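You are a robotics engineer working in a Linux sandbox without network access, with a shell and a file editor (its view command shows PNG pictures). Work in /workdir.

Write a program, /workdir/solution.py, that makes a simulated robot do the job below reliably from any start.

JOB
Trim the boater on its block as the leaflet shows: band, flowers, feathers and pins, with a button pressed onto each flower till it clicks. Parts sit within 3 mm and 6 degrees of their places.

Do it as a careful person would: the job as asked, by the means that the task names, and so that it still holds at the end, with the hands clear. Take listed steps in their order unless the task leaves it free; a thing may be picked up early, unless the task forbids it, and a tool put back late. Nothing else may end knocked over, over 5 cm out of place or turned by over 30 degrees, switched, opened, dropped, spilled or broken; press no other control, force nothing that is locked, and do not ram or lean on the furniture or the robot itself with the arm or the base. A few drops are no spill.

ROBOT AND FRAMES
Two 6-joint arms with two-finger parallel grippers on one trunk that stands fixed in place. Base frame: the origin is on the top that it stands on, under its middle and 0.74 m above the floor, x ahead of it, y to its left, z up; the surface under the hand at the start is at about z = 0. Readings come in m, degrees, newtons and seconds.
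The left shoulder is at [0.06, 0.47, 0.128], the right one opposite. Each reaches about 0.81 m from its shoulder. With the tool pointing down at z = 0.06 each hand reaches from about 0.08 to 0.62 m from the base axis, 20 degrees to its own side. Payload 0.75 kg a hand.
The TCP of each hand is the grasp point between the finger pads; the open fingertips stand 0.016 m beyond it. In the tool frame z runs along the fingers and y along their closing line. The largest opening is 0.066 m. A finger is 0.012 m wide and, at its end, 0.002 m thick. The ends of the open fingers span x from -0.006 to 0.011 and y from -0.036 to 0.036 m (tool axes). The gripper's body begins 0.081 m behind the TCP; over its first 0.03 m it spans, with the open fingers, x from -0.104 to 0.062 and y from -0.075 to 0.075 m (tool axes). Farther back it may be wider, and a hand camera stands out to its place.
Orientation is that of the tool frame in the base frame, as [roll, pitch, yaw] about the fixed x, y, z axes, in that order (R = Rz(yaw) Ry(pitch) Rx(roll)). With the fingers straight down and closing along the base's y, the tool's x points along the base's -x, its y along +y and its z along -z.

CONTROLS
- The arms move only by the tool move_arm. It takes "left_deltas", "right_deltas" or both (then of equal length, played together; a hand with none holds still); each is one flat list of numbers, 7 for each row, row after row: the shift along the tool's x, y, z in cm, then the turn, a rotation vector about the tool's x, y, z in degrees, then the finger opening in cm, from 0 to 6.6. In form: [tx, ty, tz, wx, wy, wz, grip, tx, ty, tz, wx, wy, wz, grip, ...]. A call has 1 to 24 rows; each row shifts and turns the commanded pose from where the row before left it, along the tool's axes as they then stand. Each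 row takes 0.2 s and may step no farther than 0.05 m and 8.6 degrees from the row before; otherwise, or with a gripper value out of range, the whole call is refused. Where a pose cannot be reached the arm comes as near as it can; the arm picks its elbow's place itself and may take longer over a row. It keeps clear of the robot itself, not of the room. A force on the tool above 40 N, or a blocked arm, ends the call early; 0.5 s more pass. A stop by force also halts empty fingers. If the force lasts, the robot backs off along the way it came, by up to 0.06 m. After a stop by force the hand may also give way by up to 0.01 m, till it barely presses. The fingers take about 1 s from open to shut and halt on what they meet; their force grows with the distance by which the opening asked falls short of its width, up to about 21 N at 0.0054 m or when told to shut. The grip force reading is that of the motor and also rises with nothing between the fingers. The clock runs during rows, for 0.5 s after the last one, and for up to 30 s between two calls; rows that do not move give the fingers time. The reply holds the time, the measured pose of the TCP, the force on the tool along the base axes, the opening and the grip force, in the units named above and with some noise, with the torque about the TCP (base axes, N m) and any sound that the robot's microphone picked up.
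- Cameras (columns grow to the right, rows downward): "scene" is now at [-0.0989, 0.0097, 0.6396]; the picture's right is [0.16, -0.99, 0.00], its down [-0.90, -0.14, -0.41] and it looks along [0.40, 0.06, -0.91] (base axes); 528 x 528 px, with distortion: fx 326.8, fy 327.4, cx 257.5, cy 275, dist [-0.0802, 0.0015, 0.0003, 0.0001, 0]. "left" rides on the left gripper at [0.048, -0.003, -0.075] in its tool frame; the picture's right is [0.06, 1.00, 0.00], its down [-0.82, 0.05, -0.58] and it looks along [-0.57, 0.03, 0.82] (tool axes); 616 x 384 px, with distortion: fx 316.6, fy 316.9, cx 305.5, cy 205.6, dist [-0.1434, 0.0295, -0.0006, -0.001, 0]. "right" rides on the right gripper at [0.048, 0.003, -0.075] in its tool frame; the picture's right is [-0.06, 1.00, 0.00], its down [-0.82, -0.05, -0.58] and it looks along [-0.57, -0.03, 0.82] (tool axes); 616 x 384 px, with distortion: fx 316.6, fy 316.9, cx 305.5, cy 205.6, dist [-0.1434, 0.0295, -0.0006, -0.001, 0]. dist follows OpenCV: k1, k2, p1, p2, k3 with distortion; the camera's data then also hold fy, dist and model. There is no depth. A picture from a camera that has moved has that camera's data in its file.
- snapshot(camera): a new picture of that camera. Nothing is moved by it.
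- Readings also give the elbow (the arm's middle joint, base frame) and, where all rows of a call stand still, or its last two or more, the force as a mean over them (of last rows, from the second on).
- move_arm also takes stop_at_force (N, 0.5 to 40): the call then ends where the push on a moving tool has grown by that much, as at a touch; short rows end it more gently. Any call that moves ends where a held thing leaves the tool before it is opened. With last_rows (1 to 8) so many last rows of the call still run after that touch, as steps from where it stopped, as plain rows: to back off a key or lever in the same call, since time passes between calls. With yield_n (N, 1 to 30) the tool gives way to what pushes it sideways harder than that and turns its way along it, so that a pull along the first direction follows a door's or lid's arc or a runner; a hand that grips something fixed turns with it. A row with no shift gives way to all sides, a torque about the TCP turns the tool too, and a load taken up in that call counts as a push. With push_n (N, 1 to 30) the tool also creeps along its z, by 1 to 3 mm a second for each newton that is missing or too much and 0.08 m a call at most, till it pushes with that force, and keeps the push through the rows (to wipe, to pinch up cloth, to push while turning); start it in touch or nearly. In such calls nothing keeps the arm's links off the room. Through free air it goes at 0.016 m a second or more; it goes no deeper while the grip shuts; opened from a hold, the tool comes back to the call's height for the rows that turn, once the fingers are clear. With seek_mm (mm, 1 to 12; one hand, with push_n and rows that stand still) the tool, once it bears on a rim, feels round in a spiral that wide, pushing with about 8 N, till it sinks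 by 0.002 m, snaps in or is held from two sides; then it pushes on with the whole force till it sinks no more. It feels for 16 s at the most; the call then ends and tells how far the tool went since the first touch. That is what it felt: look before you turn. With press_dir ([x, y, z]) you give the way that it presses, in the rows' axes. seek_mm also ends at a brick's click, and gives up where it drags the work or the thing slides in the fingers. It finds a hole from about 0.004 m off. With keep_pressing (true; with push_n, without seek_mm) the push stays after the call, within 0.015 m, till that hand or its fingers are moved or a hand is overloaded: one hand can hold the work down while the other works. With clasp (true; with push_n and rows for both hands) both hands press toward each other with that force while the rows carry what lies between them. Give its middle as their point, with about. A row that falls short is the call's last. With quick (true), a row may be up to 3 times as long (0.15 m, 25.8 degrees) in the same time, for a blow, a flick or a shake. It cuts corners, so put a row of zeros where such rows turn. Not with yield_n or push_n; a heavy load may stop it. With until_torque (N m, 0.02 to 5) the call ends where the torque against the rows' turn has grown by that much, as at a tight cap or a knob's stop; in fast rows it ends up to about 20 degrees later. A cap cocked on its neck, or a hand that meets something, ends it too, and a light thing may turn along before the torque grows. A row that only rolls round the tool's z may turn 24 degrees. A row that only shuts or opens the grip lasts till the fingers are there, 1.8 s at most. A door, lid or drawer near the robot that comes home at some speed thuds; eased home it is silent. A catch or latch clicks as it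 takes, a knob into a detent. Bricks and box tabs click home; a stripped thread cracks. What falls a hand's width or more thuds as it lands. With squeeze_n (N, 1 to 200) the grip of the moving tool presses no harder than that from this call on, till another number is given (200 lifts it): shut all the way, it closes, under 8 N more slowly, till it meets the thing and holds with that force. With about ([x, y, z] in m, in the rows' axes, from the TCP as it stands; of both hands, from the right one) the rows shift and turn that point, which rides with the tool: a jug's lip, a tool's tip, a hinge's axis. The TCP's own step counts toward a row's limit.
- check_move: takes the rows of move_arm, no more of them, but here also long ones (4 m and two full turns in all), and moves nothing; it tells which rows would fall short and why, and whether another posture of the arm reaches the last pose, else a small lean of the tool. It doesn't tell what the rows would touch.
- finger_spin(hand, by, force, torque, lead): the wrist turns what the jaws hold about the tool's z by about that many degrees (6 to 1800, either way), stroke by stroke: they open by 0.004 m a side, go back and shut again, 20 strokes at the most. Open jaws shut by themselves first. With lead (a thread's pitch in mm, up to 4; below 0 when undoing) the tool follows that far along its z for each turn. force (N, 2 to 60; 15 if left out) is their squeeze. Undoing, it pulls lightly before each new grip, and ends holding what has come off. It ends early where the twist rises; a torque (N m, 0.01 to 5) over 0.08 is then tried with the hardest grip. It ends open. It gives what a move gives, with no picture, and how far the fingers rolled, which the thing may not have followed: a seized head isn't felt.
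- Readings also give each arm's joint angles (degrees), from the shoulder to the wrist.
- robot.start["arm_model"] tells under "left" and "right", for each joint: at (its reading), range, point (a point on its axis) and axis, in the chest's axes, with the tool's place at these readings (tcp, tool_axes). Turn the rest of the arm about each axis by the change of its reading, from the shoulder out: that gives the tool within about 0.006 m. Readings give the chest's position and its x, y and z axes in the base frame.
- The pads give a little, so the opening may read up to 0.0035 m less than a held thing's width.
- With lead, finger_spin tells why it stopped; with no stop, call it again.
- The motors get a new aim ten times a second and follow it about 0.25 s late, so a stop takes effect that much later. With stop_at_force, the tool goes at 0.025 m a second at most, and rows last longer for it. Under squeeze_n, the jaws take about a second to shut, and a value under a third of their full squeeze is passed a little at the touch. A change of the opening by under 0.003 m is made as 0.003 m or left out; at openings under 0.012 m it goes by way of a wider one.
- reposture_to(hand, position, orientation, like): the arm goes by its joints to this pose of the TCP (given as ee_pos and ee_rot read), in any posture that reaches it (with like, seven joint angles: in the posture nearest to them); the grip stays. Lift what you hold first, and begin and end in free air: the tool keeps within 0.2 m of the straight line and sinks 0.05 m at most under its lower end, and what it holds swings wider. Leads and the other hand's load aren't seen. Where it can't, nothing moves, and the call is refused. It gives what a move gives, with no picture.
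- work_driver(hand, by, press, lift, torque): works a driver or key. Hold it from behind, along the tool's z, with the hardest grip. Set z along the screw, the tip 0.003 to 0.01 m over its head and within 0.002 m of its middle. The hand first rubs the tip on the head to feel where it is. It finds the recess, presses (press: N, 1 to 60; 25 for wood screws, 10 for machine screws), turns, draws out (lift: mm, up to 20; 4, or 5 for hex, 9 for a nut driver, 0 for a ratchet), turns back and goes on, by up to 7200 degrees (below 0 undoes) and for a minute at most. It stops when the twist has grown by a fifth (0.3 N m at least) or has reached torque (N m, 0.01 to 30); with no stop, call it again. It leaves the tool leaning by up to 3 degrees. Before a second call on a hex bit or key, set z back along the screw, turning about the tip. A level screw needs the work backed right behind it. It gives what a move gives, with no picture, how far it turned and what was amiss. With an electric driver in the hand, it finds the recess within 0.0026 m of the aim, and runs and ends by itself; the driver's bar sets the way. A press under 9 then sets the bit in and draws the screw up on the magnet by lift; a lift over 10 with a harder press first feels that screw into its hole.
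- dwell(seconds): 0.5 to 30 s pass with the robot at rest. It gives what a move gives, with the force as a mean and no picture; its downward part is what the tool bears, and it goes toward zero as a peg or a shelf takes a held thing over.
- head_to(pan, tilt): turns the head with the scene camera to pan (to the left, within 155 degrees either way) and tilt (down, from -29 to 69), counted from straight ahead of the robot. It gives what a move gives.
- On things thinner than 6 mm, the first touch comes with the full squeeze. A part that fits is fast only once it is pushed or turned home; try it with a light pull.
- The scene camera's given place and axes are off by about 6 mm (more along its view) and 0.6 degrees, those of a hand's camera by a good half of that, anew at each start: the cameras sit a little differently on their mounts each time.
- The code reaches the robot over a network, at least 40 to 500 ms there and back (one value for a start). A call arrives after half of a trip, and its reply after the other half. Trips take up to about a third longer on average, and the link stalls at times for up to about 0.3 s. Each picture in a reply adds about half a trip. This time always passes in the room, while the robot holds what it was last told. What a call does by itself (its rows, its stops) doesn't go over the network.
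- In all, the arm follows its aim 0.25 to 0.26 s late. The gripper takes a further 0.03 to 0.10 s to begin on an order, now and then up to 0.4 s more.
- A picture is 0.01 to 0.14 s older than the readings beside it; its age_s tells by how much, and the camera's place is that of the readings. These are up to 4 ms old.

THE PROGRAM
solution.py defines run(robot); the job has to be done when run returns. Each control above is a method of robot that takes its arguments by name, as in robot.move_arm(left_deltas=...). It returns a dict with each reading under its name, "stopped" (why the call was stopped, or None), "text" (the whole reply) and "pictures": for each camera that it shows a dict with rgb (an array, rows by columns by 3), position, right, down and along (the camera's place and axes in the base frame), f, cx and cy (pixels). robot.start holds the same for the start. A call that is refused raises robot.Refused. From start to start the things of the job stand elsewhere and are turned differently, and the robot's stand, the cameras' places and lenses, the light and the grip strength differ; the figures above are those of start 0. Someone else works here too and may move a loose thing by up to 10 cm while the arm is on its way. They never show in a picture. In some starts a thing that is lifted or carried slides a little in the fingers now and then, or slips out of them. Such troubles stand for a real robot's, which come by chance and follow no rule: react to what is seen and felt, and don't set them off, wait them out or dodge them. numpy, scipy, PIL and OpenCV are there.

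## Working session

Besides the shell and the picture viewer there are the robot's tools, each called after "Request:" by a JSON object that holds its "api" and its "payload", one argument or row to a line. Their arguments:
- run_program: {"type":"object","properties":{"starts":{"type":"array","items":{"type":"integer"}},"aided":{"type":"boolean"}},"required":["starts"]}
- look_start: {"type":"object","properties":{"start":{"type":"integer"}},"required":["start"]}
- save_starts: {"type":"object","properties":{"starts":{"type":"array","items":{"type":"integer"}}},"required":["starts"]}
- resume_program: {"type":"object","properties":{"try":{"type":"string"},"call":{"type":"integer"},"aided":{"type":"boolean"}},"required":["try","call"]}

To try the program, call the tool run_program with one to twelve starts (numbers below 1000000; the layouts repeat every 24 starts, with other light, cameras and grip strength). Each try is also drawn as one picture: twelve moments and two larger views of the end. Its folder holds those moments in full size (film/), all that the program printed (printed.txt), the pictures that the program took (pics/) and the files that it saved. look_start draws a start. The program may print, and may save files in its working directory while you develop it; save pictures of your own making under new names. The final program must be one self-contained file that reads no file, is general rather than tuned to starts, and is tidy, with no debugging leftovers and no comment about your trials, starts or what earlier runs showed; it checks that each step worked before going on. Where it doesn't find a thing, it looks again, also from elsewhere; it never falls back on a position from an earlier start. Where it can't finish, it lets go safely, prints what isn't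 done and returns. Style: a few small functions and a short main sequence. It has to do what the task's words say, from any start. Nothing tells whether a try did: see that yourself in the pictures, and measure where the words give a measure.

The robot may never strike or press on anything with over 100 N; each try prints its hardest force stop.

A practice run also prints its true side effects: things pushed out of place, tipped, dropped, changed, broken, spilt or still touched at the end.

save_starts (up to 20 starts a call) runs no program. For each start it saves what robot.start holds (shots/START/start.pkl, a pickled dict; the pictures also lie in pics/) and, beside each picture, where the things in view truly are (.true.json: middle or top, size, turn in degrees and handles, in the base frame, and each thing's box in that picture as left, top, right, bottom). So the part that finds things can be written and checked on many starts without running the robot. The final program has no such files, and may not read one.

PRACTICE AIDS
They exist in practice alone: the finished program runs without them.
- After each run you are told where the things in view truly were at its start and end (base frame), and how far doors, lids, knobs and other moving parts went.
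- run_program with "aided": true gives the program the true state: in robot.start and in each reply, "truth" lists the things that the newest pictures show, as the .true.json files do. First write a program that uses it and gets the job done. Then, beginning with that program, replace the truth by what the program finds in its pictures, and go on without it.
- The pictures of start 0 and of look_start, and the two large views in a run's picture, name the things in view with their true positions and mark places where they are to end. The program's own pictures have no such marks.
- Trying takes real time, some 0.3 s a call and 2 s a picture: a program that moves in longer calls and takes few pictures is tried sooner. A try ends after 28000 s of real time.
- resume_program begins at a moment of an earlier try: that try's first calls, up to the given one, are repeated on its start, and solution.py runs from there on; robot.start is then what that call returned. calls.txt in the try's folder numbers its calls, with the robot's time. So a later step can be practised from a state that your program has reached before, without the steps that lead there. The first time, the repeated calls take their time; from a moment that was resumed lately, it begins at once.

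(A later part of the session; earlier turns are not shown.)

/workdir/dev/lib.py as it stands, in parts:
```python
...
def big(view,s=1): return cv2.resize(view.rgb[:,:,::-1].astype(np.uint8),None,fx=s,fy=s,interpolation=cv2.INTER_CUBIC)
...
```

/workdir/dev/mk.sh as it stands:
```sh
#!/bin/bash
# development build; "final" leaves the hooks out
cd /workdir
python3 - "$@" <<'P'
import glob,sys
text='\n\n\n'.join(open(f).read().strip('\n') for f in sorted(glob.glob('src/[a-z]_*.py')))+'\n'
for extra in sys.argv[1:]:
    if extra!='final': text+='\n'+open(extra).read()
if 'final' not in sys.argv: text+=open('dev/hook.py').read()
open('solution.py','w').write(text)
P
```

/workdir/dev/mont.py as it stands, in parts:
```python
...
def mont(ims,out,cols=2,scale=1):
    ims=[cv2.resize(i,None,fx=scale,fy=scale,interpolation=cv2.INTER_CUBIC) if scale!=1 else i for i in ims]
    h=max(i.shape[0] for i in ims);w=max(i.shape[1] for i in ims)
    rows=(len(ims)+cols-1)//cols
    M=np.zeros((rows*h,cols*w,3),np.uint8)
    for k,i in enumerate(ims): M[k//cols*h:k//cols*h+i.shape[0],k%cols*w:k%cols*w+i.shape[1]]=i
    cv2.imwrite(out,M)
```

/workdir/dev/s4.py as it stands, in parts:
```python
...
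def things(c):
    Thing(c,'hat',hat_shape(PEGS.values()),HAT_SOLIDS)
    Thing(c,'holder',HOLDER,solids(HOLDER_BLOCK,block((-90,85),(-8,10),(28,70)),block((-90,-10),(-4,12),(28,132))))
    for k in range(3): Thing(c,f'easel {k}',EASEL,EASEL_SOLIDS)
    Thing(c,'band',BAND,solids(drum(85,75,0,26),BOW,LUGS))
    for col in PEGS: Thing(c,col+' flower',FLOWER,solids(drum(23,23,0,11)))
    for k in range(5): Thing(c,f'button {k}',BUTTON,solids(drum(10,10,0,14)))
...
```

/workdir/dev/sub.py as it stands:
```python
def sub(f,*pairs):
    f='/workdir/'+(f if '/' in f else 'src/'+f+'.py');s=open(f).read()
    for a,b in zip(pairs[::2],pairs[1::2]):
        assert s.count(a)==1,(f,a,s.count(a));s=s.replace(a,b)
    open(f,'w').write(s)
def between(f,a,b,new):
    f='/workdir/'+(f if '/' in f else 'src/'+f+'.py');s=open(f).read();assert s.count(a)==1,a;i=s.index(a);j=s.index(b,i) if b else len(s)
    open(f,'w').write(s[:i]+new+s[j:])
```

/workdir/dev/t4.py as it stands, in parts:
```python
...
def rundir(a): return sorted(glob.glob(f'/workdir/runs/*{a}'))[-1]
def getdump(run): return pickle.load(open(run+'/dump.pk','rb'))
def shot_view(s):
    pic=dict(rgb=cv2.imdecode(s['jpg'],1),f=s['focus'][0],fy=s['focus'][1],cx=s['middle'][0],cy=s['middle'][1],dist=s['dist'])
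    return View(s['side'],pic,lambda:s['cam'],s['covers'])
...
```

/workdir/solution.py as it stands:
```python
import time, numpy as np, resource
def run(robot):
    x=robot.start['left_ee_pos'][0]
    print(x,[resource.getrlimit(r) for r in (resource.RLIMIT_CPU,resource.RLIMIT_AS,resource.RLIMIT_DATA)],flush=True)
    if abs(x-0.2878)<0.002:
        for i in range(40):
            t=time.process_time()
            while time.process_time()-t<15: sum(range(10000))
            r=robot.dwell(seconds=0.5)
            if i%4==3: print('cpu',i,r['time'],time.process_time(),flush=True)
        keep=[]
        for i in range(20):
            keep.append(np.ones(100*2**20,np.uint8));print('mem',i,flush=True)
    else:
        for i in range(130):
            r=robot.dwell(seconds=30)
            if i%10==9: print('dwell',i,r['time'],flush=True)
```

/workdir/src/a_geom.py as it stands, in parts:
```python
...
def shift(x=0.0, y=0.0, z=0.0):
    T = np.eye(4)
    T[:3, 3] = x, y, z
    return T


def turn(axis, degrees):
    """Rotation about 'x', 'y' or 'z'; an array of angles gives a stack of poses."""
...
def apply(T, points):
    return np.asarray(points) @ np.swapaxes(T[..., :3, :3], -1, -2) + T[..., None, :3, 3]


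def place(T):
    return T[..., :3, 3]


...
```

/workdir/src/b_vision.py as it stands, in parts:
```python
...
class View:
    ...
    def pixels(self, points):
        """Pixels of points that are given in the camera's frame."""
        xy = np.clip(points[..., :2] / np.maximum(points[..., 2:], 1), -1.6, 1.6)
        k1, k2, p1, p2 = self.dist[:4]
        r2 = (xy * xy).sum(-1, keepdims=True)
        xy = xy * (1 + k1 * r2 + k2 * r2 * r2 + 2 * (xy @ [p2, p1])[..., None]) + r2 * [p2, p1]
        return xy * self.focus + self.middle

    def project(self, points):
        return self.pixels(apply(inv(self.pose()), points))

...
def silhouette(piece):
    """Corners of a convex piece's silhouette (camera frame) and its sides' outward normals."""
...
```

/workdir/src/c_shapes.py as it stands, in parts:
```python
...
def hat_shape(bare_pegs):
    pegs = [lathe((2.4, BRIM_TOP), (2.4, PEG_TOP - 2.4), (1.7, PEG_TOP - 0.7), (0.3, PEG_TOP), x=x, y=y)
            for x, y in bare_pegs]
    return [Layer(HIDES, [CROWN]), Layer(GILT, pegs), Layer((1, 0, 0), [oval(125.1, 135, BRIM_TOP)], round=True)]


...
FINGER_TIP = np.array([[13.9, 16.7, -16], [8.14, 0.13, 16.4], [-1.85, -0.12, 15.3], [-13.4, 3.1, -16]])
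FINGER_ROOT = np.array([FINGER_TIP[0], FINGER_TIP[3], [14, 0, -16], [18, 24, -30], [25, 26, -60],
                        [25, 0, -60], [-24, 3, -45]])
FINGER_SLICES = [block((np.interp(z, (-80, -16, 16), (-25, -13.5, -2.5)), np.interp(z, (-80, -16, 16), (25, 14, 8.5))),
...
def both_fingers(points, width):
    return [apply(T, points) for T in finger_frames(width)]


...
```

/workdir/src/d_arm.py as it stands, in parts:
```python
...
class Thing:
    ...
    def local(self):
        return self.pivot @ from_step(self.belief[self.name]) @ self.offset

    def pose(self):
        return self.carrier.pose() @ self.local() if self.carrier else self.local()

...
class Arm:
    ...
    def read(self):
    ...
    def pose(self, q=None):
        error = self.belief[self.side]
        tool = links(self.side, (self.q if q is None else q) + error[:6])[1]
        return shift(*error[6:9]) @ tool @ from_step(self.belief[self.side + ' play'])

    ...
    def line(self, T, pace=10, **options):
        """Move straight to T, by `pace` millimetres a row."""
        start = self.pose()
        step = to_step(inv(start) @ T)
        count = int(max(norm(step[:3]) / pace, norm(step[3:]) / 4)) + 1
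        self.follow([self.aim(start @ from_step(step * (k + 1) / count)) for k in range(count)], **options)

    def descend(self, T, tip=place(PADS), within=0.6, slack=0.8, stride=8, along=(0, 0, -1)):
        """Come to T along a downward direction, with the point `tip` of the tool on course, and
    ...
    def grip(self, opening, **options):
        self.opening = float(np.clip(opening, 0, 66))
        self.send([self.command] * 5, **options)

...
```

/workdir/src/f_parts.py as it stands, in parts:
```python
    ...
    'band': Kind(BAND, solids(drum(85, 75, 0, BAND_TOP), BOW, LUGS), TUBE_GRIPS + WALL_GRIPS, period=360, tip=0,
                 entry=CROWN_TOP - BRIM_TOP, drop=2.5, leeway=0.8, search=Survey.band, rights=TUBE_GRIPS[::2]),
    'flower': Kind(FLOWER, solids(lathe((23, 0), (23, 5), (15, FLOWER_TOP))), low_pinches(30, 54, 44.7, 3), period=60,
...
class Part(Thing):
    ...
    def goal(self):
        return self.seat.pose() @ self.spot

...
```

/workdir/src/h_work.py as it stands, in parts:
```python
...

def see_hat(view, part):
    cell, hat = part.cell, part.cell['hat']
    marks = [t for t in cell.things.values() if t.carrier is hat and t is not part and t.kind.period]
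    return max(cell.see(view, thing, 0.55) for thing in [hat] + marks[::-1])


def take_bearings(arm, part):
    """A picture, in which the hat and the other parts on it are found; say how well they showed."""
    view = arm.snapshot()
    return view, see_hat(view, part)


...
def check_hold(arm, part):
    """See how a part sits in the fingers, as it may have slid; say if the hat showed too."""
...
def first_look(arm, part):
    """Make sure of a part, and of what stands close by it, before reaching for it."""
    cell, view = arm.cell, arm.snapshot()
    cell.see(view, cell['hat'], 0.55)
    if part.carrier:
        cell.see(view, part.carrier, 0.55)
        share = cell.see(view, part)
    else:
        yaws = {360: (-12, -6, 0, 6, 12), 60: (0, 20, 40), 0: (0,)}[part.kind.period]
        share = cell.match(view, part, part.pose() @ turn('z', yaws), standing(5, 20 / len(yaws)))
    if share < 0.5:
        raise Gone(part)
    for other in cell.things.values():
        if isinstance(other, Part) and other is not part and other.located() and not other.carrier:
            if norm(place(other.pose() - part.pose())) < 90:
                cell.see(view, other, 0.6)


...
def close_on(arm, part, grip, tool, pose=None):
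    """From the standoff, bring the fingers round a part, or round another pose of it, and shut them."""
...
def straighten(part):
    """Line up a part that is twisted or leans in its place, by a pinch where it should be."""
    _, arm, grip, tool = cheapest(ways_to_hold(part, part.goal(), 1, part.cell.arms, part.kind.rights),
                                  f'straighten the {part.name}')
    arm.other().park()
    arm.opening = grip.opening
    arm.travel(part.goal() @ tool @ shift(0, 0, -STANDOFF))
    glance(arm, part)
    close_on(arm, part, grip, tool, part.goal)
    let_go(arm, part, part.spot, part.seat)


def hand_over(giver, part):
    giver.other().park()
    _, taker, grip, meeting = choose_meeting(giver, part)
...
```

```bash
cd /workdir; cat > /tmp/e.py <<'P'
exec(open('dev/sub.py').read())
between('h_work','def see_hat','def take_bearings','''def see_hat(view, part):
    """Find the hat by its brim and bare pegs, then by the other parts on it, the plainest first."""
    cell, hat = part.cell, part.cell['hat']
    hat.shape = hat_shape(peg for colour, peg in PEGS.items() if cell[f'{colour} flower'].carrier is not hat)
    marks = [t for t in cell.things.values() if t.carrier is hat and t is not part and t.kind.period]
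    marks.sort(key=lambda t: (t is cell['band'], norm(view.project([place(t.pose())]) - view.size * (0.5, 0.3))))
    return max(cell.see(view, thing, 0.55) for thing in [hat] + marks)


''')
sub('h_work','''    cell.see(view, cell['hat'], 0.55)
    if part.carrier:
        cell.see(view, part.carrier, 0.55)
        share''','''    see_hat(view, part)
    if part.carrier is cell['holder']:
        cell.see(view, part.carrier, 0.55)
    if part.carrier:
        share''')
sub('c_shapes','''[25, 26, -60],
                        [25, 0, -60], [-24, 3, -45]])''','''[18, 48, -30],
                        [25, 48, -60], [25, 0, -60], [-24, 3, -45], [-24, 48, -45]])''')
sub('h_work','''    close_on(arm, part, grip, tool, part.goal)
''','''    close_on(arm, part, grip, tool, part.goal)
    if grip.sets:
        arm.line(shift(0, 0, 2) @ arm.pose(), 2, push=0)
        check_hold(arm, part)
        arm.descend(part.goal() @ inv(part.local()), place(part.local()), 0.5, 1.5)
''')
sub('f_parts','rights=TUBE_GRIPS[::2])','rights=TUBE_GRIPS[::2])')
P
python3 /tmp/e.py; cat dev/sub.py; cat dev/t4.py | head -50
```

```text
def sub(f,*pairs):
    f='/workdir/'+(f if '/' in f else 'src/'+f+'.py');s=open(f).read()
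    for a,b in zip(pairs[::2],pairs[1::2]):
        assert s.count(a)==1,(f,a,s.count(a));s=s.replace(a,b)
    open(f,'w').write(s)
def between(f,a,b,new):
    f='/workdir/'+(f if '/' in f else 'src/'+f+'.py');s=open(f).read();assert s.count(a)==1,a;i=s.index(a);j=s.index(b,i) if b else len(s)
    open(f,'w').write(s[:i]+new+s[j:])
exec(open('/workdir/dev/lib.py').read())
def rundir(a): return sorted(glob.glob(f'/workdir/runs/*{a}'))[-1]
def getdump(run): return pickle.load(open(run+'/dump.pk','rb'))
def shot_view(s):
    pic=dict(rgb=cv2.imdecode(s['jpg'],1),f=s['focus'][0],fy=s['focus'][1],cx=s['middle'][0],cy=s['middle'][1],dist=s['dist'])
    return View(s['side'],pic,lambda:s['cam'],s['covers'])
def shots(run,ns,out='pics/a.png',cols=3,crop=None,k=1,marks=True):
    D=getdump(run);ims=[]
    for s in D['shots']:
        if s['n'] not in ns: continue
        v=shot_view(s);im=big(v,k)
        for f in s['fits'] if marks else []: overlay(im,v,[Layer(*l) for l in f['shape']],v.pose()@f['after'],k,.8)
        if crop: im=im[crop[1]*k:crop[3]*k,crop[0]*k:crop[2]*k].copy()
        cv2.putText(im,str(s['n'])+' '+' '.join('%.2f'%f['share'] for f in s['fits']),(3,14),0,.5,(0,255,255),1);ims.append(im)
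    mont(ims,out,cols)
if __name__=='__main__':
    run=rundir(sys.argv[1]);ns=[int(x) for x in sys.argv[2].split(',')]
    shots(run,ns,cols=int(sys.argv[3]) if len(sys.argv)>3 else 3,crop=eval(sys.argv[4]) if len(sys.argv)>4 else None,k=int(sys.argv[5]) if len(sys.argv)>5 else 1,marks=len(sys.argv)<7)
```

```bash
cd /workdir; dev/mk.sh && python3 -c "import ast;ast.parse(open('solution.py').read())" && python3 - <<'P'
exec(open('/workdir/dev/t4.py').read().split("if __name__")[0])
D=getdump(rundir('028_start100'));ims=[]
for n,w in ((351,16.3),(389,28),(42,48.3)):
    s=[s for s in D['shots'] if s['n']==n][0];v=shot_view(s);im=big(v,1)
    sd=SIDE[s['side']];M=shift(48, -3 * sd, -74.7) @ turn('z', 90 - 3.45 * sd) @ turn('x', -35.1)
    for p in both_fingers(FINGER_ROOT,w):
        h=silhouette(apply(inv(M),p));c=h[0];c=np.vstack([np.linspace(a,b,20) for a,b in zip(c,c[1:])]);cv2.polylines(im,[v.pixels(c).round().astype(np.int32)],True,(0,255,0))
    ims.append(im)
mont(ims,'pics/a.png',3)
P
```

```text
(no output)
```

View /workdir/pics/a.png

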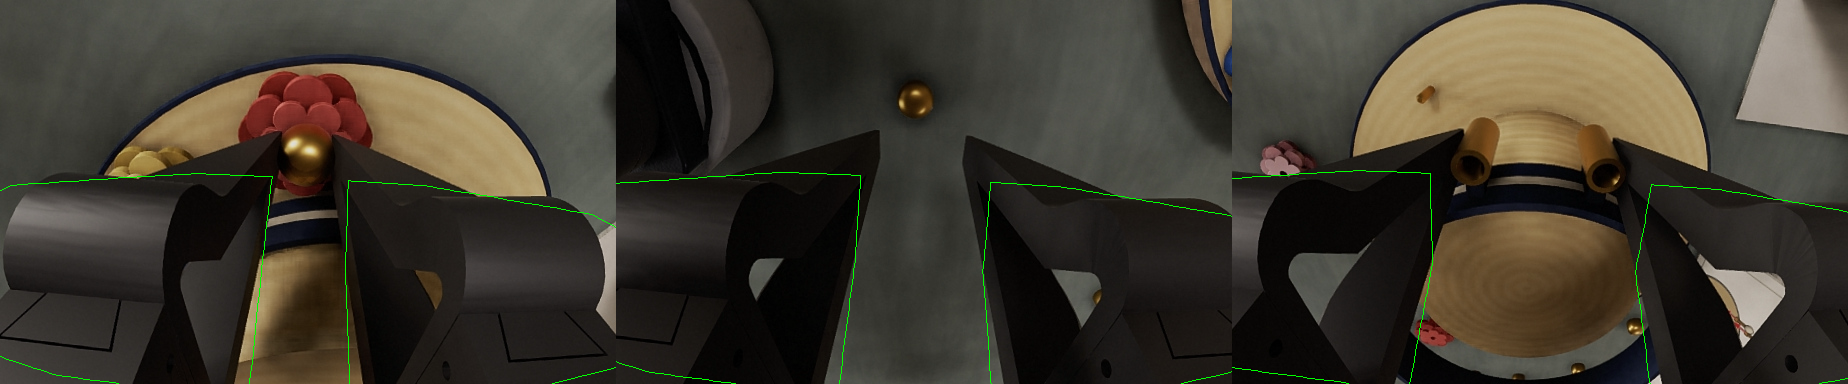

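Request:
{"api": "run_program", "payload": {
  "starts": [100,108,58,110,111,112,113,114,115,116],
  "aided": true
}}

```text
start 100: the program ran to its end; ended at 1430 s after 807 calls; force stops 0; side effects: none; picture: runs/030_start100/film.png
truly, at the start (base frame, m): navy hat band middle [0.267, 0.457, 0.013], turned -96.0 degrees; green feather middle [0.432, 0.48, 0.07], turned -97.0 degrees; pearl hat pin middle [0.419, 0.381, 0.038], turned -97.0 degrees; purple feather middle [0.426, 0.43, 0.07], turned -97.0 degrees; pearl hat pin middle [0.413, 0.331, 0.038], turned -97.0 degrees; red felt flower middle [0.244, -0.064, 0.006], turned -100.0 degrees; yellow felt flower middle [0.45, -0.21, 0.006], turned 55.0 degrees; pink felt flower middle [0.152, 0.139, 0.006], turned -102.0 degrees; blue felt flower middle [0.345, -0.079, 0.006], turned 160.0 degrees; gilt press button middle [0.418, -0.133, 0.007], turned 50.0 degrees; gilt press button middle [0.466, -0.034, 0.007], turned 17.0 degrees; gilt press button middle [0.342, -0.167, 0.007], turned 67.0 degrees; gilt press button middle [0.283, -0.165, 0.007], turned -9.0 degrees; plain boater middle [0.342, 0.12, 0.055], turned -90.0 degrees; feather holder middle [0.422, 0.405, 0.014], turned -97.0 degrees; leaflet middle [0.576, 0.41, 0.133], turned 90.0 degrees
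truly, at the end (base frame, m): navy hat band middle [0.343, 0.116, 0.038], turned -89.0 degrees; green feather middle [0.326, 0.027, 0.093], turned 1.0 degrees; pearl hat pin middle [0.36, 0.216, 0.061], turned -118.0 degrees; purple feather middle [0.364, 0.028, 0.093], turned 0.0 degrees; pearl hat pin middle [0.322, 0.215, 0.061], turned -87.0 degrees; red felt flower middle [0.28, 0.207, 0.031], turned -29.0 degrees; yellow felt flower middle [0.245, 0.152, 0.031], turned 88.0 degrees; pink felt flower middle [0.247, 0.083, 0.031], turned -29.0 degrees; blue felt flower middle [0.284, 0.03, 0.031], turned -88.0 degrees; gilt press button middle [0.28, 0.207, 0.044], turned 129.0 degrees; gilt press button middle [0.247, 0.084, 0.044], turned 14.0 degrees; gilt press button middle [0.246, 0.152, 0.044], turned 173.0 degrees; gilt press button middle [0.284, 0.03, 0.044], turned -8.0 degrees; long brim piece middle [0.34, -0.53, 0.012], turned 0.0 degrees; short brim piece middle [0.34, -0.45, 0.012], turned 90.0 degrees; long brim piece middle [0.34, -0.37, 0.012], turned 0.0 degrees
[112] the yellow flower is not where it was; trying again
[806] The boater is trimmed.
[807] hat yaw 1 | bba -0,-1,0 y0 t0 | rfl -1,-0,0 y0 t0 | yfl -2,-1,0 y-3 t0 | pfl -1,-1,0 y0 t0 | bfl 0,-1,0 y1 t0 | rbu -1,-0,0 y0 t0 | ybu -1,-1,0 y0 t0 | pbu -1,-0,0 y0 t0 | bbu 0,-1,0 y0 t0 | fpi -0,1,-0 y0 t0 | spi -0,0,-0 y0 t0 | gfe 0,-0,0 y0 t0 | pfe 0,-0,0 y-1 t0
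[807] calls 807 pictures 177 time 1429.2 cpu 142 MB 257

start 108: the program ran to its end; ended at 1285 s after 676 calls; force stops 0; side effects: none; picture: runs/030_start108/film.png
truly, at the start (base frame, m): navy hat band middle [0.197, 0.283, 0.013], turned -104.0 degrees; green feather middle [0.413, 0.322, 0.07], turned -90.0 degrees; pearl hat pin middle [0.412, 0.222, 0.038], turned -90.0 degrees; purple feather middle [0.413, 0.272, 0.07], turned -90.0 degrees; pearl hat pin middle [0.412, 0.172, 0.038], turned -90.0 degrees; red felt flower middle [0.412, -0.287, 0.006], turned -137.0 degrees; yellow felt flower middle [0.244, -0.305, 0.006], turned 81.0 degrees; pink felt flower middle [0.147, -0.174, 0.006], turned -128.0 degrees; blue felt flower middle [0.155, -0.04, 0.006], turned -116.0 degrees; gilt press button middle [0.18, -0.109, 0.007], turned 19.0 degrees; gilt press button middle [0.187, -0.426, 0.007], turned -79.0 degrees; gilt press button middle [0.342, -0.207, 0.007], turned 164.0 degrees; plain boater middle [0.342, -0.03, 0.055], turned -90.0 degrees; feather holder middle [0.412, 0.247, 0.014], turned -90.0 degrees; leaflet middle [0.595, -0.188, 0.133], turned -93.0 degrees; leaflet middle [0.576, 0.26, 0.133], turned 90.0 degrees
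truly, at the end (base frame, m): navy hat band middle [0.342, -0.035, 0.038], turned -89.0 degrees; green feather middle [0.325, -0.124, 0.093], turned 1.0 degrees; pearl hat pin middle [0.359, 0.063, 0.061], turned -89.0 degrees; purple feather middle [0.363, -0.123, 0.093], turned 1.0 degrees; pearl hat pin middle [0.321, 0.063, 0.061], turned -59.0 degrees; red felt flower middle [0.28, 0.057, 0.031], turned -30.0 degrees; yellow felt flower middle [0.245, 0.002, 0.031], turned 90.0 degrees; pink felt flower middle [0.246, -0.066, 0.031], turned -88.0 degrees; blue felt flower middle [0.282, -0.12, 0.031], turned -89.0 degrees; gilt press button middle [0.28, 0.057, 0.044], turned 46.0 degrees; gilt press button middle [0.282, -0.12, 0.044], turned 90.0 degrees; gilt press button middle [0.246, -0.066, 0.044], turned 53.0 degrees; gilt press button middle [0.245, 0.002, 0.044], turned 103.0 degrees; long brim piece middle [0.34, -0.52, 0.012], turned 0.0 degrees; short brim piece middle [0.34, -0.44, 0.012], turned 90.0 degrees; short brim piece middle [0.34, -0.6, 0.012], turned 90.0 degrees
[26] the band is not where it was; trying again
[675] The boater is trimmed.
[676] hat yaw 1 | bba -0,-1,0 y0 t0 | rfl 0,1,0 y-1 t0 | yfl -1,0,0 y-1 t0 | pfl -1,1,0 y1 t0 | bfl -1,0,0 y0 t0 | rbu 0,1,0 y0 t0 | ybu -1,0,0 y0 t0 | pbu -1,1,0 y0 t0 | bbu -1,0,0 y0 t0 | fpi -0,-1,-0 y0 t0 | spi -0,-1,-0 y0 t0 | gfe 0,-0,0 y0 t0 | pfe 0,-0,0 y0 t0
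[676] calls 676 pictures 149 time 1284.0 cpu 124 MB 249

start 58: the program ran to its end; ended at 1298 s after 559 calls; force stops 0; side effects: none; picture: runs/030_start58/film.png
truly, at the start (base frame, m): navy hat band middle [0.308, 0.282, 0.013], turned 93.0 degrees; green feather middle [0.432, 0.385, 0.07], turned -90.0 degrees; pearl hat pin middle [0.43, 0.285, 0.038], turned -90.0 degrees; purple feather middle [0.432, 0.335, 0.07], turned -90.0 degrees; pearl hat pin middle [0.43, 0.235, 0.038], turned -90.0 degrees; red felt flower middle [0.167, -0.116, 0.006], turned 0.0 degrees; yellow felt flower middle [0.199, -0.275, 0.006], turned -161.0 degrees; pink felt flower middle [0.431, -0.189, 0.006], turned 13.0 degrees; blue felt flower middle [0.404, -0.279, 0.006], turned -47.0 degrees; gilt press button middle [0.248, -0.213, 0.007], turned 77.0 degrees; gilt press button middle [0.41, -0.126, 0.007], turned -71.0 degrees; gilt press button middle [0.296, -0.25, 0.007], turned 126.0 degrees; gilt press button middle [0.066, -0.047, 0.007], turned -31.0 degrees; plain boater middle [0.342, 0.02, 0.055], turned -90.0 degrees; leaflet middle [0.597, -0.131, 0.133], turned -89.0 degrees; feather holder middle [0.43, 0.31, 0.014], turned -90.0 degrees
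truly, at the end (base frame, m): navy hat band middle [0.342, 0.016, 0.043], turned -88.0 degrees; green feather middle [0.432, 0.385, 0.07], turned -90.0 degrees; pearl hat pin middle [0.43, 0.285, 0.038], turned -90.0 degrees; purple feather middle [0.432, 0.335, 0.07], turned -90.0 degrees; pearl hat pin middle [0.43, 0.235, 0.038], turned -90.0 degrees; red felt flower middle [0.267, 0.097, 0.029], turned 47.0 degrees; yellow felt flower middle [0.247, -0.017, 0.037], turned -85.0 degrees; pink felt flower middle [0.245, 0.051, 0.039], turned -19.0 degrees; blue felt flower middle [0.284, -0.071, 0.034], turned -26.0 degrees; gilt press button middle [0.248, -0.213, 0.007], turned 77.0 degrees; gilt press button middle [0.41, -0.126, 0.007], turned -71.0 degrees; gilt press button middle [0.296, -0.25, 0.007], turned 126.0 degrees; gilt press button middle [0.066, -0.047, 0.007], turned -31.0 degrees; long brim piece middle [0.34, -0.47, 0.012], turned 0.0 degrees; short brim piece middle [0.34, -0.55, 0.012], turned 90.0 degrees; short brim piece middle [0.34, -0.39, 0.012], turned 90.0 degrees
[26] the band is not where it was; trying again
[266] the red flower is not where it was; trying again
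[271] the red flower is not where it was; trying again
[321] the red flower is not to be seen; trying again
[371] the red flower is not to be seen; trying again
[421] the red flower is not to be seen; trying again
[466] the red flower is not to be seen; trying again
[511] the red flower is not to be seen; trying again
[556] the red flower is not to be seen; trying again
[558] Not done: red flower, red flower's button, yellow flower, yellow flower's button, pink flower, pink flower's button, blue flower, blue flower's button, band, first pin, second pin, green feather, purple feather
[559] hat yaw 2 | bba -0,0,5 y0 t2 BAD | rfl -11,-8,-2 y15 t2 BAD | yfl 2,-67,6 y3 t2 BAD | pfl -3,70,8 y9 t2 BAD | bfl -1,0,4 y2 t2 BAD
[559] calls 559 pictures 176 time 1297.9 cpu 173 MB 186

start 110: the program ran to its end; ended at 1452 s after 857 calls; force stops 0; side effects: none; picture: runs/030_start110/film.png
truly, at the start (base frame, m): navy hat band middle [0.206, 0.282, 0.013], turned -21.0 degrees; green feather middle [0.38, 0.431, 0.07], turned -72.0 degrees; pearl hat pin middle [0.409, 0.335, 0.038], turned -72.0 degrees; purple feather middle [0.395, 0.383, 0.07], turned -72.0 degrees; pearl hat pin middle [0.425, 0.288, 0.038], turned -72.0 degrees; red felt flower middle [0.156, -0.123, 0.006], turned 66.0 degrees; yellow felt flower middle [0.196, -0.299, 0.006], turned 30.0 degrees; pink felt flower middle [0.309, -0.203, 0.006], turned 117.0 degrees; blue felt flower middle [0.307, -0.313, 0.006], turned 110.0 degrees; gilt press button middle [0.393, -0.152, 0.007], turned 35.0 degrees; gilt press button middle [0.384, -0.25, 0.007], turned 62.0 degrees; gilt press button middle [0.226, -0.196, 0.007], turned -20.0 degrees; gilt press button middle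 [0.401, -0.205, 0.007], turned -169.0 degrees; plain boater middle [0.342, 0.02, 0.055], turned -90.0 degrees; leaflet middle [0.59, -0.183, 0.133], turned -91.0 degrees; short brim piece middle [0.34, -0.39, 0.012], turned 90.0 degrees
truly, at the end (base frame, m): navy hat band middle [0.342, 0.014, 0.038], turned -89.0 degrees; green feather middle [0.325, -0.074, 0.093], turned 1.0 degrees; pearl hat pin middle [0.359, 0.113, 0.061], turned -57.0 degrees; purple feather middle [0.362, -0.075, 0.093], turned 2.0 degrees; pearl hat pin middle [0.322, 0.112, 0.061], turned -60.0 degrees; red felt flower middle [0.28, 0.107, 0.031], turned 150.0 degrees; yellow felt flower middle [0.246, 0.052, 0.031], turned -28.0 degrees; pink felt flower middle [0.246, -0.017, 0.031], turned -150.0 degrees; blue felt flower middle [0.283, -0.071, 0.031], turned -150.0 degrees; gilt press button middle [0.281, 0.107, 0.044], turned 110.0 degrees; gilt press button middle [0.283, -0.07, 0.044], turned 152.0 degrees; gilt press button middle [0.246, 0.052, 0.044], turned -91.0 degrees; gilt press button middle [0.247, -0.016, 0.044], turned -131.0 degrees; long brim piece middle [0.34, -0.47, 0.012], turned 0.0 degrees; short brim piece middle [0.34, -0.55, 0.012], turned 90.0 degrees; short brim piece middle [0.34, -0.39, 0.012], turned 90.0 degrees
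[158] the yellow flower is not where it was; trying again
[727] the fingers missed the purple feather; trying again
[856] The boater is trimmed.
[857] hat yaw 1 | bba -0,-2,0 y0 t0 | rfl 0,1,0 y-1 t0 | yfl 0,0,0 y1 t0 | pfl -1,-0,0 y-1 t0 | bfl 0,-1,0 y-1 t0 | rbu 1,1,0 y0 t0 | ybu 0,0,0 y0 t0 | pbu 0,1,0 y0 t0 | bbu 0,0,0 y0 t0 | fpi -0,-1,-0 y0 t0 | spi 1,-2,-0 y0 t0 | gfe 0,-0,0 y0 t0 | pfe -1,-2,0 y1 t0
[857] calls 857 pictures 180 time 1452.2 cpu 145 MB 261

start 111: the program ran to its end; ended at 1366 s after 614 calls; force stops 0; side effects: none; picture: runs/030_start111/film.png
truly, at the start (base frame, m): navy hat band middle [0.138, 0.273, 0.013], turned -167.0 degrees; green feather middle [0.424, 0.365, 0.07], turned -89.0 degrees; pearl hat pin middle [0.424, 0.265, 0.038], turned -89.0 degrees; purple feather middle [0.425, 0.315, 0.07], turned -89.0 degrees; pearl hat pin middle [0.425, 0.215, 0.038], turned -89.0 degrees; red felt flower middle [0.346, -0.28, 0.006], turned -20.0 degrees; yellow felt flower middle [0.386, -0.155, 0.006], turned -178.0 degrees; pink felt flower middle [0.189, 0.12, 0.006], turned 53.0 degrees; blue felt flower middle [0.09, -0.089, 0.006], turned 14.0 degrees; gilt press button middle [0.327, -0.188, 0.007], turned -102.0 degrees; gilt press button middle [0.181, -0.073, 0.007], turned -16.0 degrees; gilt press button middle [0.278, -0.284, 0.007], turned 3.0 degrees; gilt press button middle [0.421, -0.27, 0.007], turned 8.0 degrees; plain boater middle [0.342, 0.02, 0.055], turned -90.0 degrees; feather holder middle [0.424, 0.29, 0.014], turned -89.0 degrees; leaflet middle [0.593, -0.191, 0.133], turned -92.0 degrees
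truly, at the end (base frame, m): navy hat band middle [0.342, 0.015, 0.038], turned -90.0 degrees; green feather middle [0.424, 0.365, 0.07], turned -89.0 degrees; pearl hat pin middle [0.424, 0.265, 0.038], turned -89.0 degrees; purple feather middle [0.425, 0.315, 0.07], turned -89.0 degrees; pearl hat pin middle [0.425, 0.215, 0.038], turned -89.0 degrees; red felt flower middle [0.282, 0.109, 0.031], turned -149.0 degrees; yellow felt flower middle [0.247, 0.054, 0.031], turned -92.0 degrees; pink felt flower middle [0.246, -0.014, 0.031], turned 21.0 degrees; blue felt flower middle [0.261, -0.054, 0.033], turned 42.0 degrees; gilt press button middle [0.282, 0.109, 0.044], turned -25.0 degrees; gilt press button middle [0.181, -0.073, 0.007], turned -16.0 degrees; gilt press button middle [0.278, -0.284, 0.007], turned 3.0 degrees; gilt press button middle [0.247, 0.054, 0.044], turned -17.0 degrees; long brim piece middle [0.34, -0.47, 0.012], turned 0.0 degrees; short brim piece middle [0.34, -0.55, 0.012], turned 90.0 degrees; short brim piece middle [0.34, -0.39, 0.012], turned 90.0 degrees
[447] the fingers missed the pink flower; trying again
[462] the fingers missed the pink flower; trying again
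[482] the fingers missed the pink flower; trying again
[504] the fingers missed the pink flower; trying again
[533] the fingers missed the pink flower; trying again
[558] the fingers missed the pink flower; trying again
[586] the fingers missed the pink flower; trying again
[611] the fingers missed the pink flower; trying again
[613] Not done: pink flower, pink flower's button, blue flower, blue flower's button, band, first pin, second pin, green feather, purple feather
[614] hat yaw 0 | bba -1,-2,0 y0 t0 | rfl -0,1,0 y1 t0 | yfl -0,-0,0 y-2 t0 | pfl -1,0,0 y-9 t0 BAD | bfl -21,14,2 y12 t171 BAD | rbu -0,1,0 y0 t0 | ybu -0,-0,0 y0 t0
[614] calls 614 pictures 130 time 1364.8 cpu 119 MB 172

start 112: the program ran to its end; ended at 1380 s after 763 calls; force stops 0; side effects: none; picture: runs/030_start112/film.png
truly, at the start (base frame, m): navy hat band middle [0.191, 0.291, 0.013], turned 30.0 degrees; green feather middle [0.421, 0.385, 0.07], turned -90.0 degrees; pearl hat pin middle [0.42, 0.285, 0.038], turned -90.0 degrees; purple feather middle [0.421, 0.335, 0.07], turned -90.0 degrees; pearl hat pin middle [0.42, 0.235, 0.038], turned -90.0 degrees; red felt flower middle [0.192, -0.011, 0.006], turned -152.0 degrees; yellow felt flower middle [0.094, -0.294, 0.006], turned 39.0 degrees; pink felt flower middle [0.182, -0.224, 0.006], turned 63.0 degrees; blue felt flower middle [0.422, -0.291, 0.006], turned -64.0 degrees; gilt press button middle [0.432, 0.145, 0.007], turned 86.0 degrees; gilt press button middle [0.407, -0.211, 0.007], turned 167.0 degrees; gilt press button middle [0.332, -0.134, 0.007], turned 40.0 degrees; gilt press button middle [0.239, -0.167, 0.007], turned -165.0 degrees; plain boater middle [0.342, 0.02,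 0.055], turned -90.0 degrees; feather holder middle [0.42, 0.31, 0.014], turned -90.0 degrees; leaflet middle [0.588, -0.153, 0.133], turned -90.0 degrees
truly, at the end (base frame, m): navy hat band middle [0.342, 0.016, 0.038], turned -88.0 degrees; green feather middle [0.326, -0.073, 0.093], turned 2.0 degrees; pearl hat pin middle [0.356, 0.115, 0.061], turned -119.0 degrees; purple feather middle [0.364, -0.072, 0.093], turned 0.0 degrees; pearl hat pin middle [0.319, 0.113, 0.061], turned -89.0 degrees; red felt flower middle [0.277, 0.106, 0.031], turned 152.0 degrees; yellow felt flower middle [0.245, 0.049, 0.031], turned -27.0 degrees; pink felt flower middle [0.248, -0.019, 0.031], turned 152.0 degrees; blue felt flower middle [0.285, -0.072, 0.031], turned -28.0 degrees; gilt press button middle [0.285, -0.072, 0.044], turned 67.0 degrees; gilt press button middle [0.248, -0.019, 0.044], turned -133.0 degrees; gilt press button middle [0.278, 0.106, 0.044], turned 81.0 degrees; gilt press button middle [0.245, 0.05, 0.044], turned 152.0 degrees; long brim piece middle [0.34, -0.47, 0.012], turned 0.0 degrees; short brim piece middle [0.34, -0.55, 0.012], turned 90.0 degrees; short brim piece middle [0.34, -0.39, 0.012], turned 90.0 degrees
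[762] The boater is trimmed.
[763] hat yaw 2 | bba -0,-1,0 y0 t0 | rfl -1,-0,0 y0 t0 | yfl -0,-2,0 y1 t0 | pfl 0,-1,0 y0 t0 | bfl 0,-2,0 y0 t0 | rbu -0,-0,0 y0 t0 | ybu -0,-1,0 y0 t0 | pbu 0,-1,0 y0 t0 | bbu 0,-2,0 y0 t0 | fpi -2,-1,-0 y0 t0 | spi -1,-1,-0 y0 t0 | gfe -0,-0,0 y0 t0 | pfe -0,-0,0 y-2 t0
[763] calls 763 pictures 154 time 1379.7 cpu 129 MB 260

start 113: the program ran to its end; ended at 1784 s after 903 calls; force stops 0; side effects: none; picture: runs/030_start113/film.png
truly, at the start (base frame, m): navy hat band middle [0.173, 0.271, 0.013], turned -8.0 degrees; green feather middle [0.416, 0.368, 0.07], turned -84.0 degrees; pearl hat pin middle [0.426, 0.269, 0.038], turned -84.0 degrees; purple feather middle [0.421, 0.319, 0.07], turned -84.0 degrees; pearl hat pin middle [0.431, 0.219, 0.038], turned -84.0 degrees; red felt flower middle [0.444, -0.107, 0.006], turned -85.0 degrees; yellow felt flower middle [0.376, -0.308, 0.006], turned -78.0 degrees; pink felt flower middle [0.355, -0.222, 0.006], turned -28.0 degrees; blue felt flower middle [0.191, -0.043, 0.006], turned 157.0 degrees; gilt press button middle [0.458, -0.34, 0.007], turned 95.0 degrees; gilt press button middle [0.266, -0.313, 0.007], turned -59.0 degrees; gilt press button middle [0.288, -0.229, 0.007], turned -166.0 degrees; gilt press button middle [0.215, -0.1, 0.007], turned 175.0 degrees; plain boater middle [0.342, 0.02, 0.055], turned -90.0 degrees; leaflet middle [0.591, -0.161, 0.133], turned -89.0 degrees; feather holder middle [0.423, 0.294, 0.014], turned -84.0 degrees
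truly, at the end (base frame, m): navy hat band middle [0.343, 0.016, 0.038], turned -89.0 degrees; green feather middle [0.416, 0.368, 0.07], turned -84.0 degrees; pearl hat pin middle [0.426, 0.269, 0.038], turned -84.0 degrees; purple feather middle [0.421, 0.319, 0.07], turned -84.0 degrees; pearl hat pin middle [0.431, 0.219, 0.038], turned -84.0 degrees; red felt flower middle [0.281, 0.107, 0.031], turned -90.0 degrees; yellow felt flower middle [0.246, 0.053, 0.031], turned 30.0 degrees; pink felt flower middle [0.247, -0.016, 0.031], turned 90.0 degrees; blue felt flower middle [0.283, -0.07, 0.031], turned 150.0 degrees; gilt press button middle [0.267, 0.056, 0.041], turned 69.0 degrees; gilt press button middle [0.247, -0.016, 0.044], turned -39.0 degrees; gilt press button middle [0.281, 0.108, 0.044], turned -60.0 degrees; gilt press button middle [0.246, 0.053, 0.044], turned -164.0 degrees; long brim piece middle [0.34, -0.47, 0.012], turned 0.0 degrees; short brim piece middle [0.34, -0.55, 0.012], turned 90.0 degrees; short brim piece middle [0.34, -0.39, 0.012], turned 90.0 degrees
[398] the yellow flower's button is not where it was; trying again
[566] the blue flower's button is not to be seen; trying again
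[617] the blue flower's button is not to be seen; trying again
[668] the blue flower's button is not to be seen; trying again
[718] the blue flower's button is not to be seen; trying again
[768] the blue flower's button is not to be seen; trying again
[799] the blue flower's button is not where it was; trying again
[849] the blue flower's button is not to be seen; trying again
[900] the blue flower's button is not to be seen; trying again
[902] Not done: blue flower's button, band, first pin, second pin, green feather, purple feather
[903] hat yaw 0 | bba 1,0,0 y1 t0 | rfl -0,-0,0 y0 t0 | yfl -0,-0,0 y0 t0 | pfl 1,-1,0 y0 t0 | bfl 2,-1,0 y0 t0 | rbu -0,1,0 y0 t0 | ybu -0,-0,0 y0 t0 | pbu 1,-1,0 y0 t0
[903] calls 903 pictures 250 time 1783.9 cpu 222 MB 198

start 114: the program ran to its end; ended at 1344 s after 759 calls; force stops 0; side effects: none; picture: runs/030_start114/film.png
truly, at the start (base frame, m): navy hat band middle [0.247, 0.316, 0.013], turned 76.0 degrees; green feather middle [0.432, 0.385, 0.07], turned -90.0 degrees; pearl hat pin middle [0.43, 0.285, 0.038], turned -90.0 degrees; purple feather middle [0.432, 0.335, 0.07], turned -90.0 degrees; pearl hat pin middle [0.43, 0.235, 0.038], turned -90.0 degrees; red felt flower middle [0.256, -0.173, 0.006], turned -156.0 degrees; yellow felt flower middle [0.343, -0.306, 0.006], turned -102.0 degrees; pink felt flower middle [0.125, 0.005, 0.006], turned -105.0 degrees; blue felt flower middle [0.24, -0.268, 0.006], turned -50.0 degrees; gilt press button middle [0.339, -0.237, 0.007], turned -164.0 degrees; gilt press button middle [0.435, -0.15, 0.007], turned -95.0 degrees; gilt press button middle [0.403, -0.307, 0.007], turned -8.0 degrees; gilt press button middle [0.066, -0.133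, 0.007], turned 92.0 degrees; plain boater middle [0.342, 0.02, 0.055], turned -90.0 degrees; feather holder middle [0.43, 0.31, 0.014], turned -90.0 degrees; leaflet middle [0.594, -0.143, 0.133], turned -89.0 degrees
truly, at the end (base frame, m): navy hat band middle [0.343, 0.015, 0.038], turned -90.0 degrees; green feather middle [0.324, -0.073, 0.093], turned -3.0 degrees; pearl hat pin middle [0.363, 0.114, 0.061], turned -57.0 degrees; purple feather middle [0.362, -0.073, 0.093], turned -1.0 degrees; pearl hat pin middle [0.325, 0.115, 0.061], turned -28.0 degrees; red felt flower middle [0.281, 0.108, 0.031], turned -90.0 degrees; yellow felt flower middle [0.246, 0.054, 0.031], turned -30.0 degrees; pink felt flower middle [0.247, -0.014, 0.031], turned -149.0 degrees; blue felt flower middle [0.282, -0.069, 0.031], turned -31.0 degrees; gilt press button middle [0.282, -0.069, 0.044], turned -101.0 degrees; gilt press button middle [0.282, 0.109, 0.044], turned 1.0 degrees; gilt press button middle [0.247, -0.014, 0.044], turned 54.0 degrees; gilt press button middle [0.247, 0.054, 0.044], turned 23.0 degrees; long brim piece middle [0.34, -0.47, 0.012], turned 0.0 degrees; short brim piece middle [0.34, -0.55, 0.012], turned 90.0 degrees; short brim piece middle [0.34, -0.39, 0.012], turned 90.0 degrees
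[22] the band is not where it was; trying again
[758] The boater is trimmed.
[759] hat yaw 0 | bba 0,-2,0 y0 t0 | rfl -1,-0,0 y0 t0 | yfl -1,-0,0 y0 t0 | pfl -0,0,0 y1 t0 | bfl -0,-1,0 y-1 t0 | rbu -0,1,0 y0 t0 | ybu -0,-0,0 y0 t0 | pbu -0,0,0 y0 t0 | bbu -0,-1,0 y0 t0 | fpi 1,-1,-0 y0 t0 | spi 1,0,-0 y0 t0 | gfe 0,-1,0 y-3 t0 | pfe 0,-1,0 y-1 t0
[759] calls 759 pictures 162 time 1343.8 cpu 138 MB 251

start 115: the program ran to its end; ended at 1619 s after 810 calls; force stops 1, the hardest at 40 N; side effects: none; picture: runs/030_start115/film.png
truly, at the start (base frame, m): navy hat band middle [0.275, 0.395, 0.013], turned -70.0 degrees; green feather middle [0.433, 0.386, 0.07], turned -90.0 degrees; pearl hat pin middle [0.431, 0.286, 0.038], turned -90.0 degrees; purple feather middle [0.433, 0.336, 0.07], turned -90.0 degrees; pearl hat pin middle [0.431, 0.236, 0.038], turned -90.0 degrees; red felt flower middle [0.045, -0.115, 0.006], turned 106.0 degrees; yellow felt flower middle [0.429, -0.132, 0.006], turned -88.0 degrees; pink felt flower middle [0.102, -0.251, 0.006], turned 29.0 degrees; blue felt flower middle [0.282, -0.175, 0.006], turned -7.0 degrees; gilt press button middle [0.193, 0.015, 0.007], turned -53.0 degrees; gilt press button middle [0.39, -0.234, 0.007], turned -68.0 degrees; gilt press button middle [0.336, -0.29, 0.007], turned -115.0 degrees; gilt press button middle [0.433, -0.284, 0.007], turned 1.0 degrees; plain boater middle [0.342, 0.02, 0.055], turned -90.0 degrees; feather holder middle [0.431, 0.311, 0.014], turned -90.0 degrees; leaflet middle [0.589, -0.16, 0.133], turned -90.0 degrees
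truly, at the end (base frame, m): navy hat band middle [0.342, 0.014, 0.038], turned -87.0 degrees; green feather middle [0.327, -0.074, 0.093], turned 3.0 degrees; pearl hat pin middle [0.357, 0.114, 0.061], turned -116.0 degrees; purple feather middle [0.364, -0.074, 0.093], turned 2.0 degrees; pearl hat pin middle [0.319, 0.112, 0.061], turned -87.0 degrees; red felt flower middle [0.277, 0.105, 0.031], turned -88.0 degrees; yellow felt flower middle [0.244, 0.049, 0.031], turned -27.0 degrees; pink felt flower middle [0.248, -0.019, 0.031], turned 94.0 degrees; blue felt flower middle [0.285, -0.072, 0.031], turned 33.0 degrees; gilt press button middle [0.245, 0.05, 0.044], turned -54.0 degrees; gilt press button middle [0.248, -0.019, 0.044], turned 13.0 degrees; gilt press button middle [0.285, -0.072, 0.044], turned -90.0 degrees; gilt press button middle [0.277, 0.106, 0.044], turned 66.0 degrees; long brim piece middle [0.34, -0.47, 0.012], turned 0.0 degrees; short brim piece middle [0.34, -0.55, 0.012], turned 90.0 degrees; short brim piece middle [0.34, -0.39, 0.012], turned 90.0 degrees
[142] the red flower is not where it was; trying again
[378] the left arm was stopped: stopped in row 3 (left hand): the force on the tool passed its limit at 40 N (the readings are from after the stop); the commanded pose is now the measured one; trying again
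[809] The boater is trimmed.
[810] hat yaw 3 | bba -0,-3,0 y0 t0 | rfl 0,-0,0 y-1 t0 | yfl -1,-0,0 y0 t0 | pfl -0,0,0 y1 t0 | bfl -1,-1,0 y0 t0 | rbu 0,1,0 y0 t0 | ybu 0,1,0 y0 t0 | pbu -0,0,0 y0 t0 | bbu -1,-1,0 y0 t0 | fpi 1,-2,-0 y0 t0 | spi 1,-2,-0 y0 t0 | gfe -1,-1,0 y0 t2 | pfe -2,-3,0 y-1 t0 BAD
[810] calls 810 pictures 167 time 1618.1 cpu 142 MB 255

start 116: the program ran to its end; ended at 1195 s after 708 calls; force stops 0; side effects: none; picture: runs/030_start116/film.png
truly, at the start (base frame, m): navy hat band middle [0.241, 0.274, 0.013], turned -12.0 degrees; green feather middle [0.424, 0.376, 0.07], turned -89.0 degrees; pearl hat pin middle [0.425, 0.276, 0.038], turned -89.0 degrees; purple feather middle [0.425, 0.326, 0.07], turned -89.0 degrees; pearl hat pin middle [0.426, 0.226, 0.038], turned -89.0 degrees; red felt flower middle [0.143, -0.329, 0.006], turned -114.0 degrees; yellow felt flower middle [0.157, -0.194, 0.006], turned 146.0 degrees; pink felt flower middle [0.151, 0.098, 0.006], turned -102.0 degrees; blue felt flower middle [0.323, -0.197, 0.006], turned -173.0 degrees; gilt press button middle [0.191, -0.066, 0.007], turned -37.0 degrees; gilt press button middle [0.151, -0.103, 0.007], turned -23.0 degrees; gilt press button middle [0.352, -0.127, 0.007], turned 0.0 degrees; gilt press button middle [0.336, -0.254, 0.007], turned -59.0 degrees; plain boater middle [0.342, 0.02, 0.055], turned -90.0 degrees; feather holder middle [0.424, 0.301, 0.014], turned -89.0 degrees; leaflet middle [0.59, -0.18, 0.133], turned -88.0 degrees
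truly, at the end (base frame, m): navy hat band middle [0.342, 0.014, 0.038], turned -89.0 degrees; green feather middle [0.324, -0.075, 0.093], turned -1.0 degrees; pearl hat pin middle [0.36, 0.113, 0.061], turned -122.0 degrees; purple feather middle [0.362, -0.074, 0.093], turned 0.0 degrees; pearl hat pin middle [0.322, 0.112, 0.061], turned -90.0 degrees; red felt flower middle [0.28, 0.107, 0.031], turned -90.0 degrees; yellow felt flower middle [0.245, 0.053, 0.031], turned -149.0 degrees; pink felt flower middle [0.246, -0.016, 0.031], turned -150.0 degrees; blue felt flower middle [0.283, -0.071, 0.031], turned -29.0 degrees; gilt press button middle [0.247, -0.016, 0.044], turned -9.0 degrees; gilt press button middle [0.28, 0.107, 0.044], turned 22.0 degrees; gilt press button middle [0.283, -0.07, 0.044], turned 17.0 degrees; gilt press button middle [0.246, 0.053, 0.044], turned 53.0 degrees; long brim piece middle [0.34, -0.47, 0.012], turned 0.0 degrees; short brim piece middle [0.34, -0.55, 0.012], turned 90.0 degrees; short brim piece middle [0.34, -0.39, 0.012], turned 90.0 degrees
[707] The boater is trimmed.
[708] hat yaw 1 | bba -0,-2,0 y0 t0 | rfl 0,1,0 y-1 t0 | yfl -1,1,0 y0 t0 | pfl -1,1,0 y-1 t0 | bfl 0,-1,0 y0 t0 | rbu 0,1,0 y0 t0 | ybu 0,1,0 y0 t0 | pbu 0,1,0 y0 t0 | bbu 0,0,0 y0 t0 | fpi 1,-1,-0 y0 t0 | spi 1,-2,-0 y0 t0 | gfe -1,-1,0 y-2 t0 | pfe -1,-1,0 y-1 t0
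[708] calls 708 pictures 146 time 1195.2 cpu 126 MB 260
```

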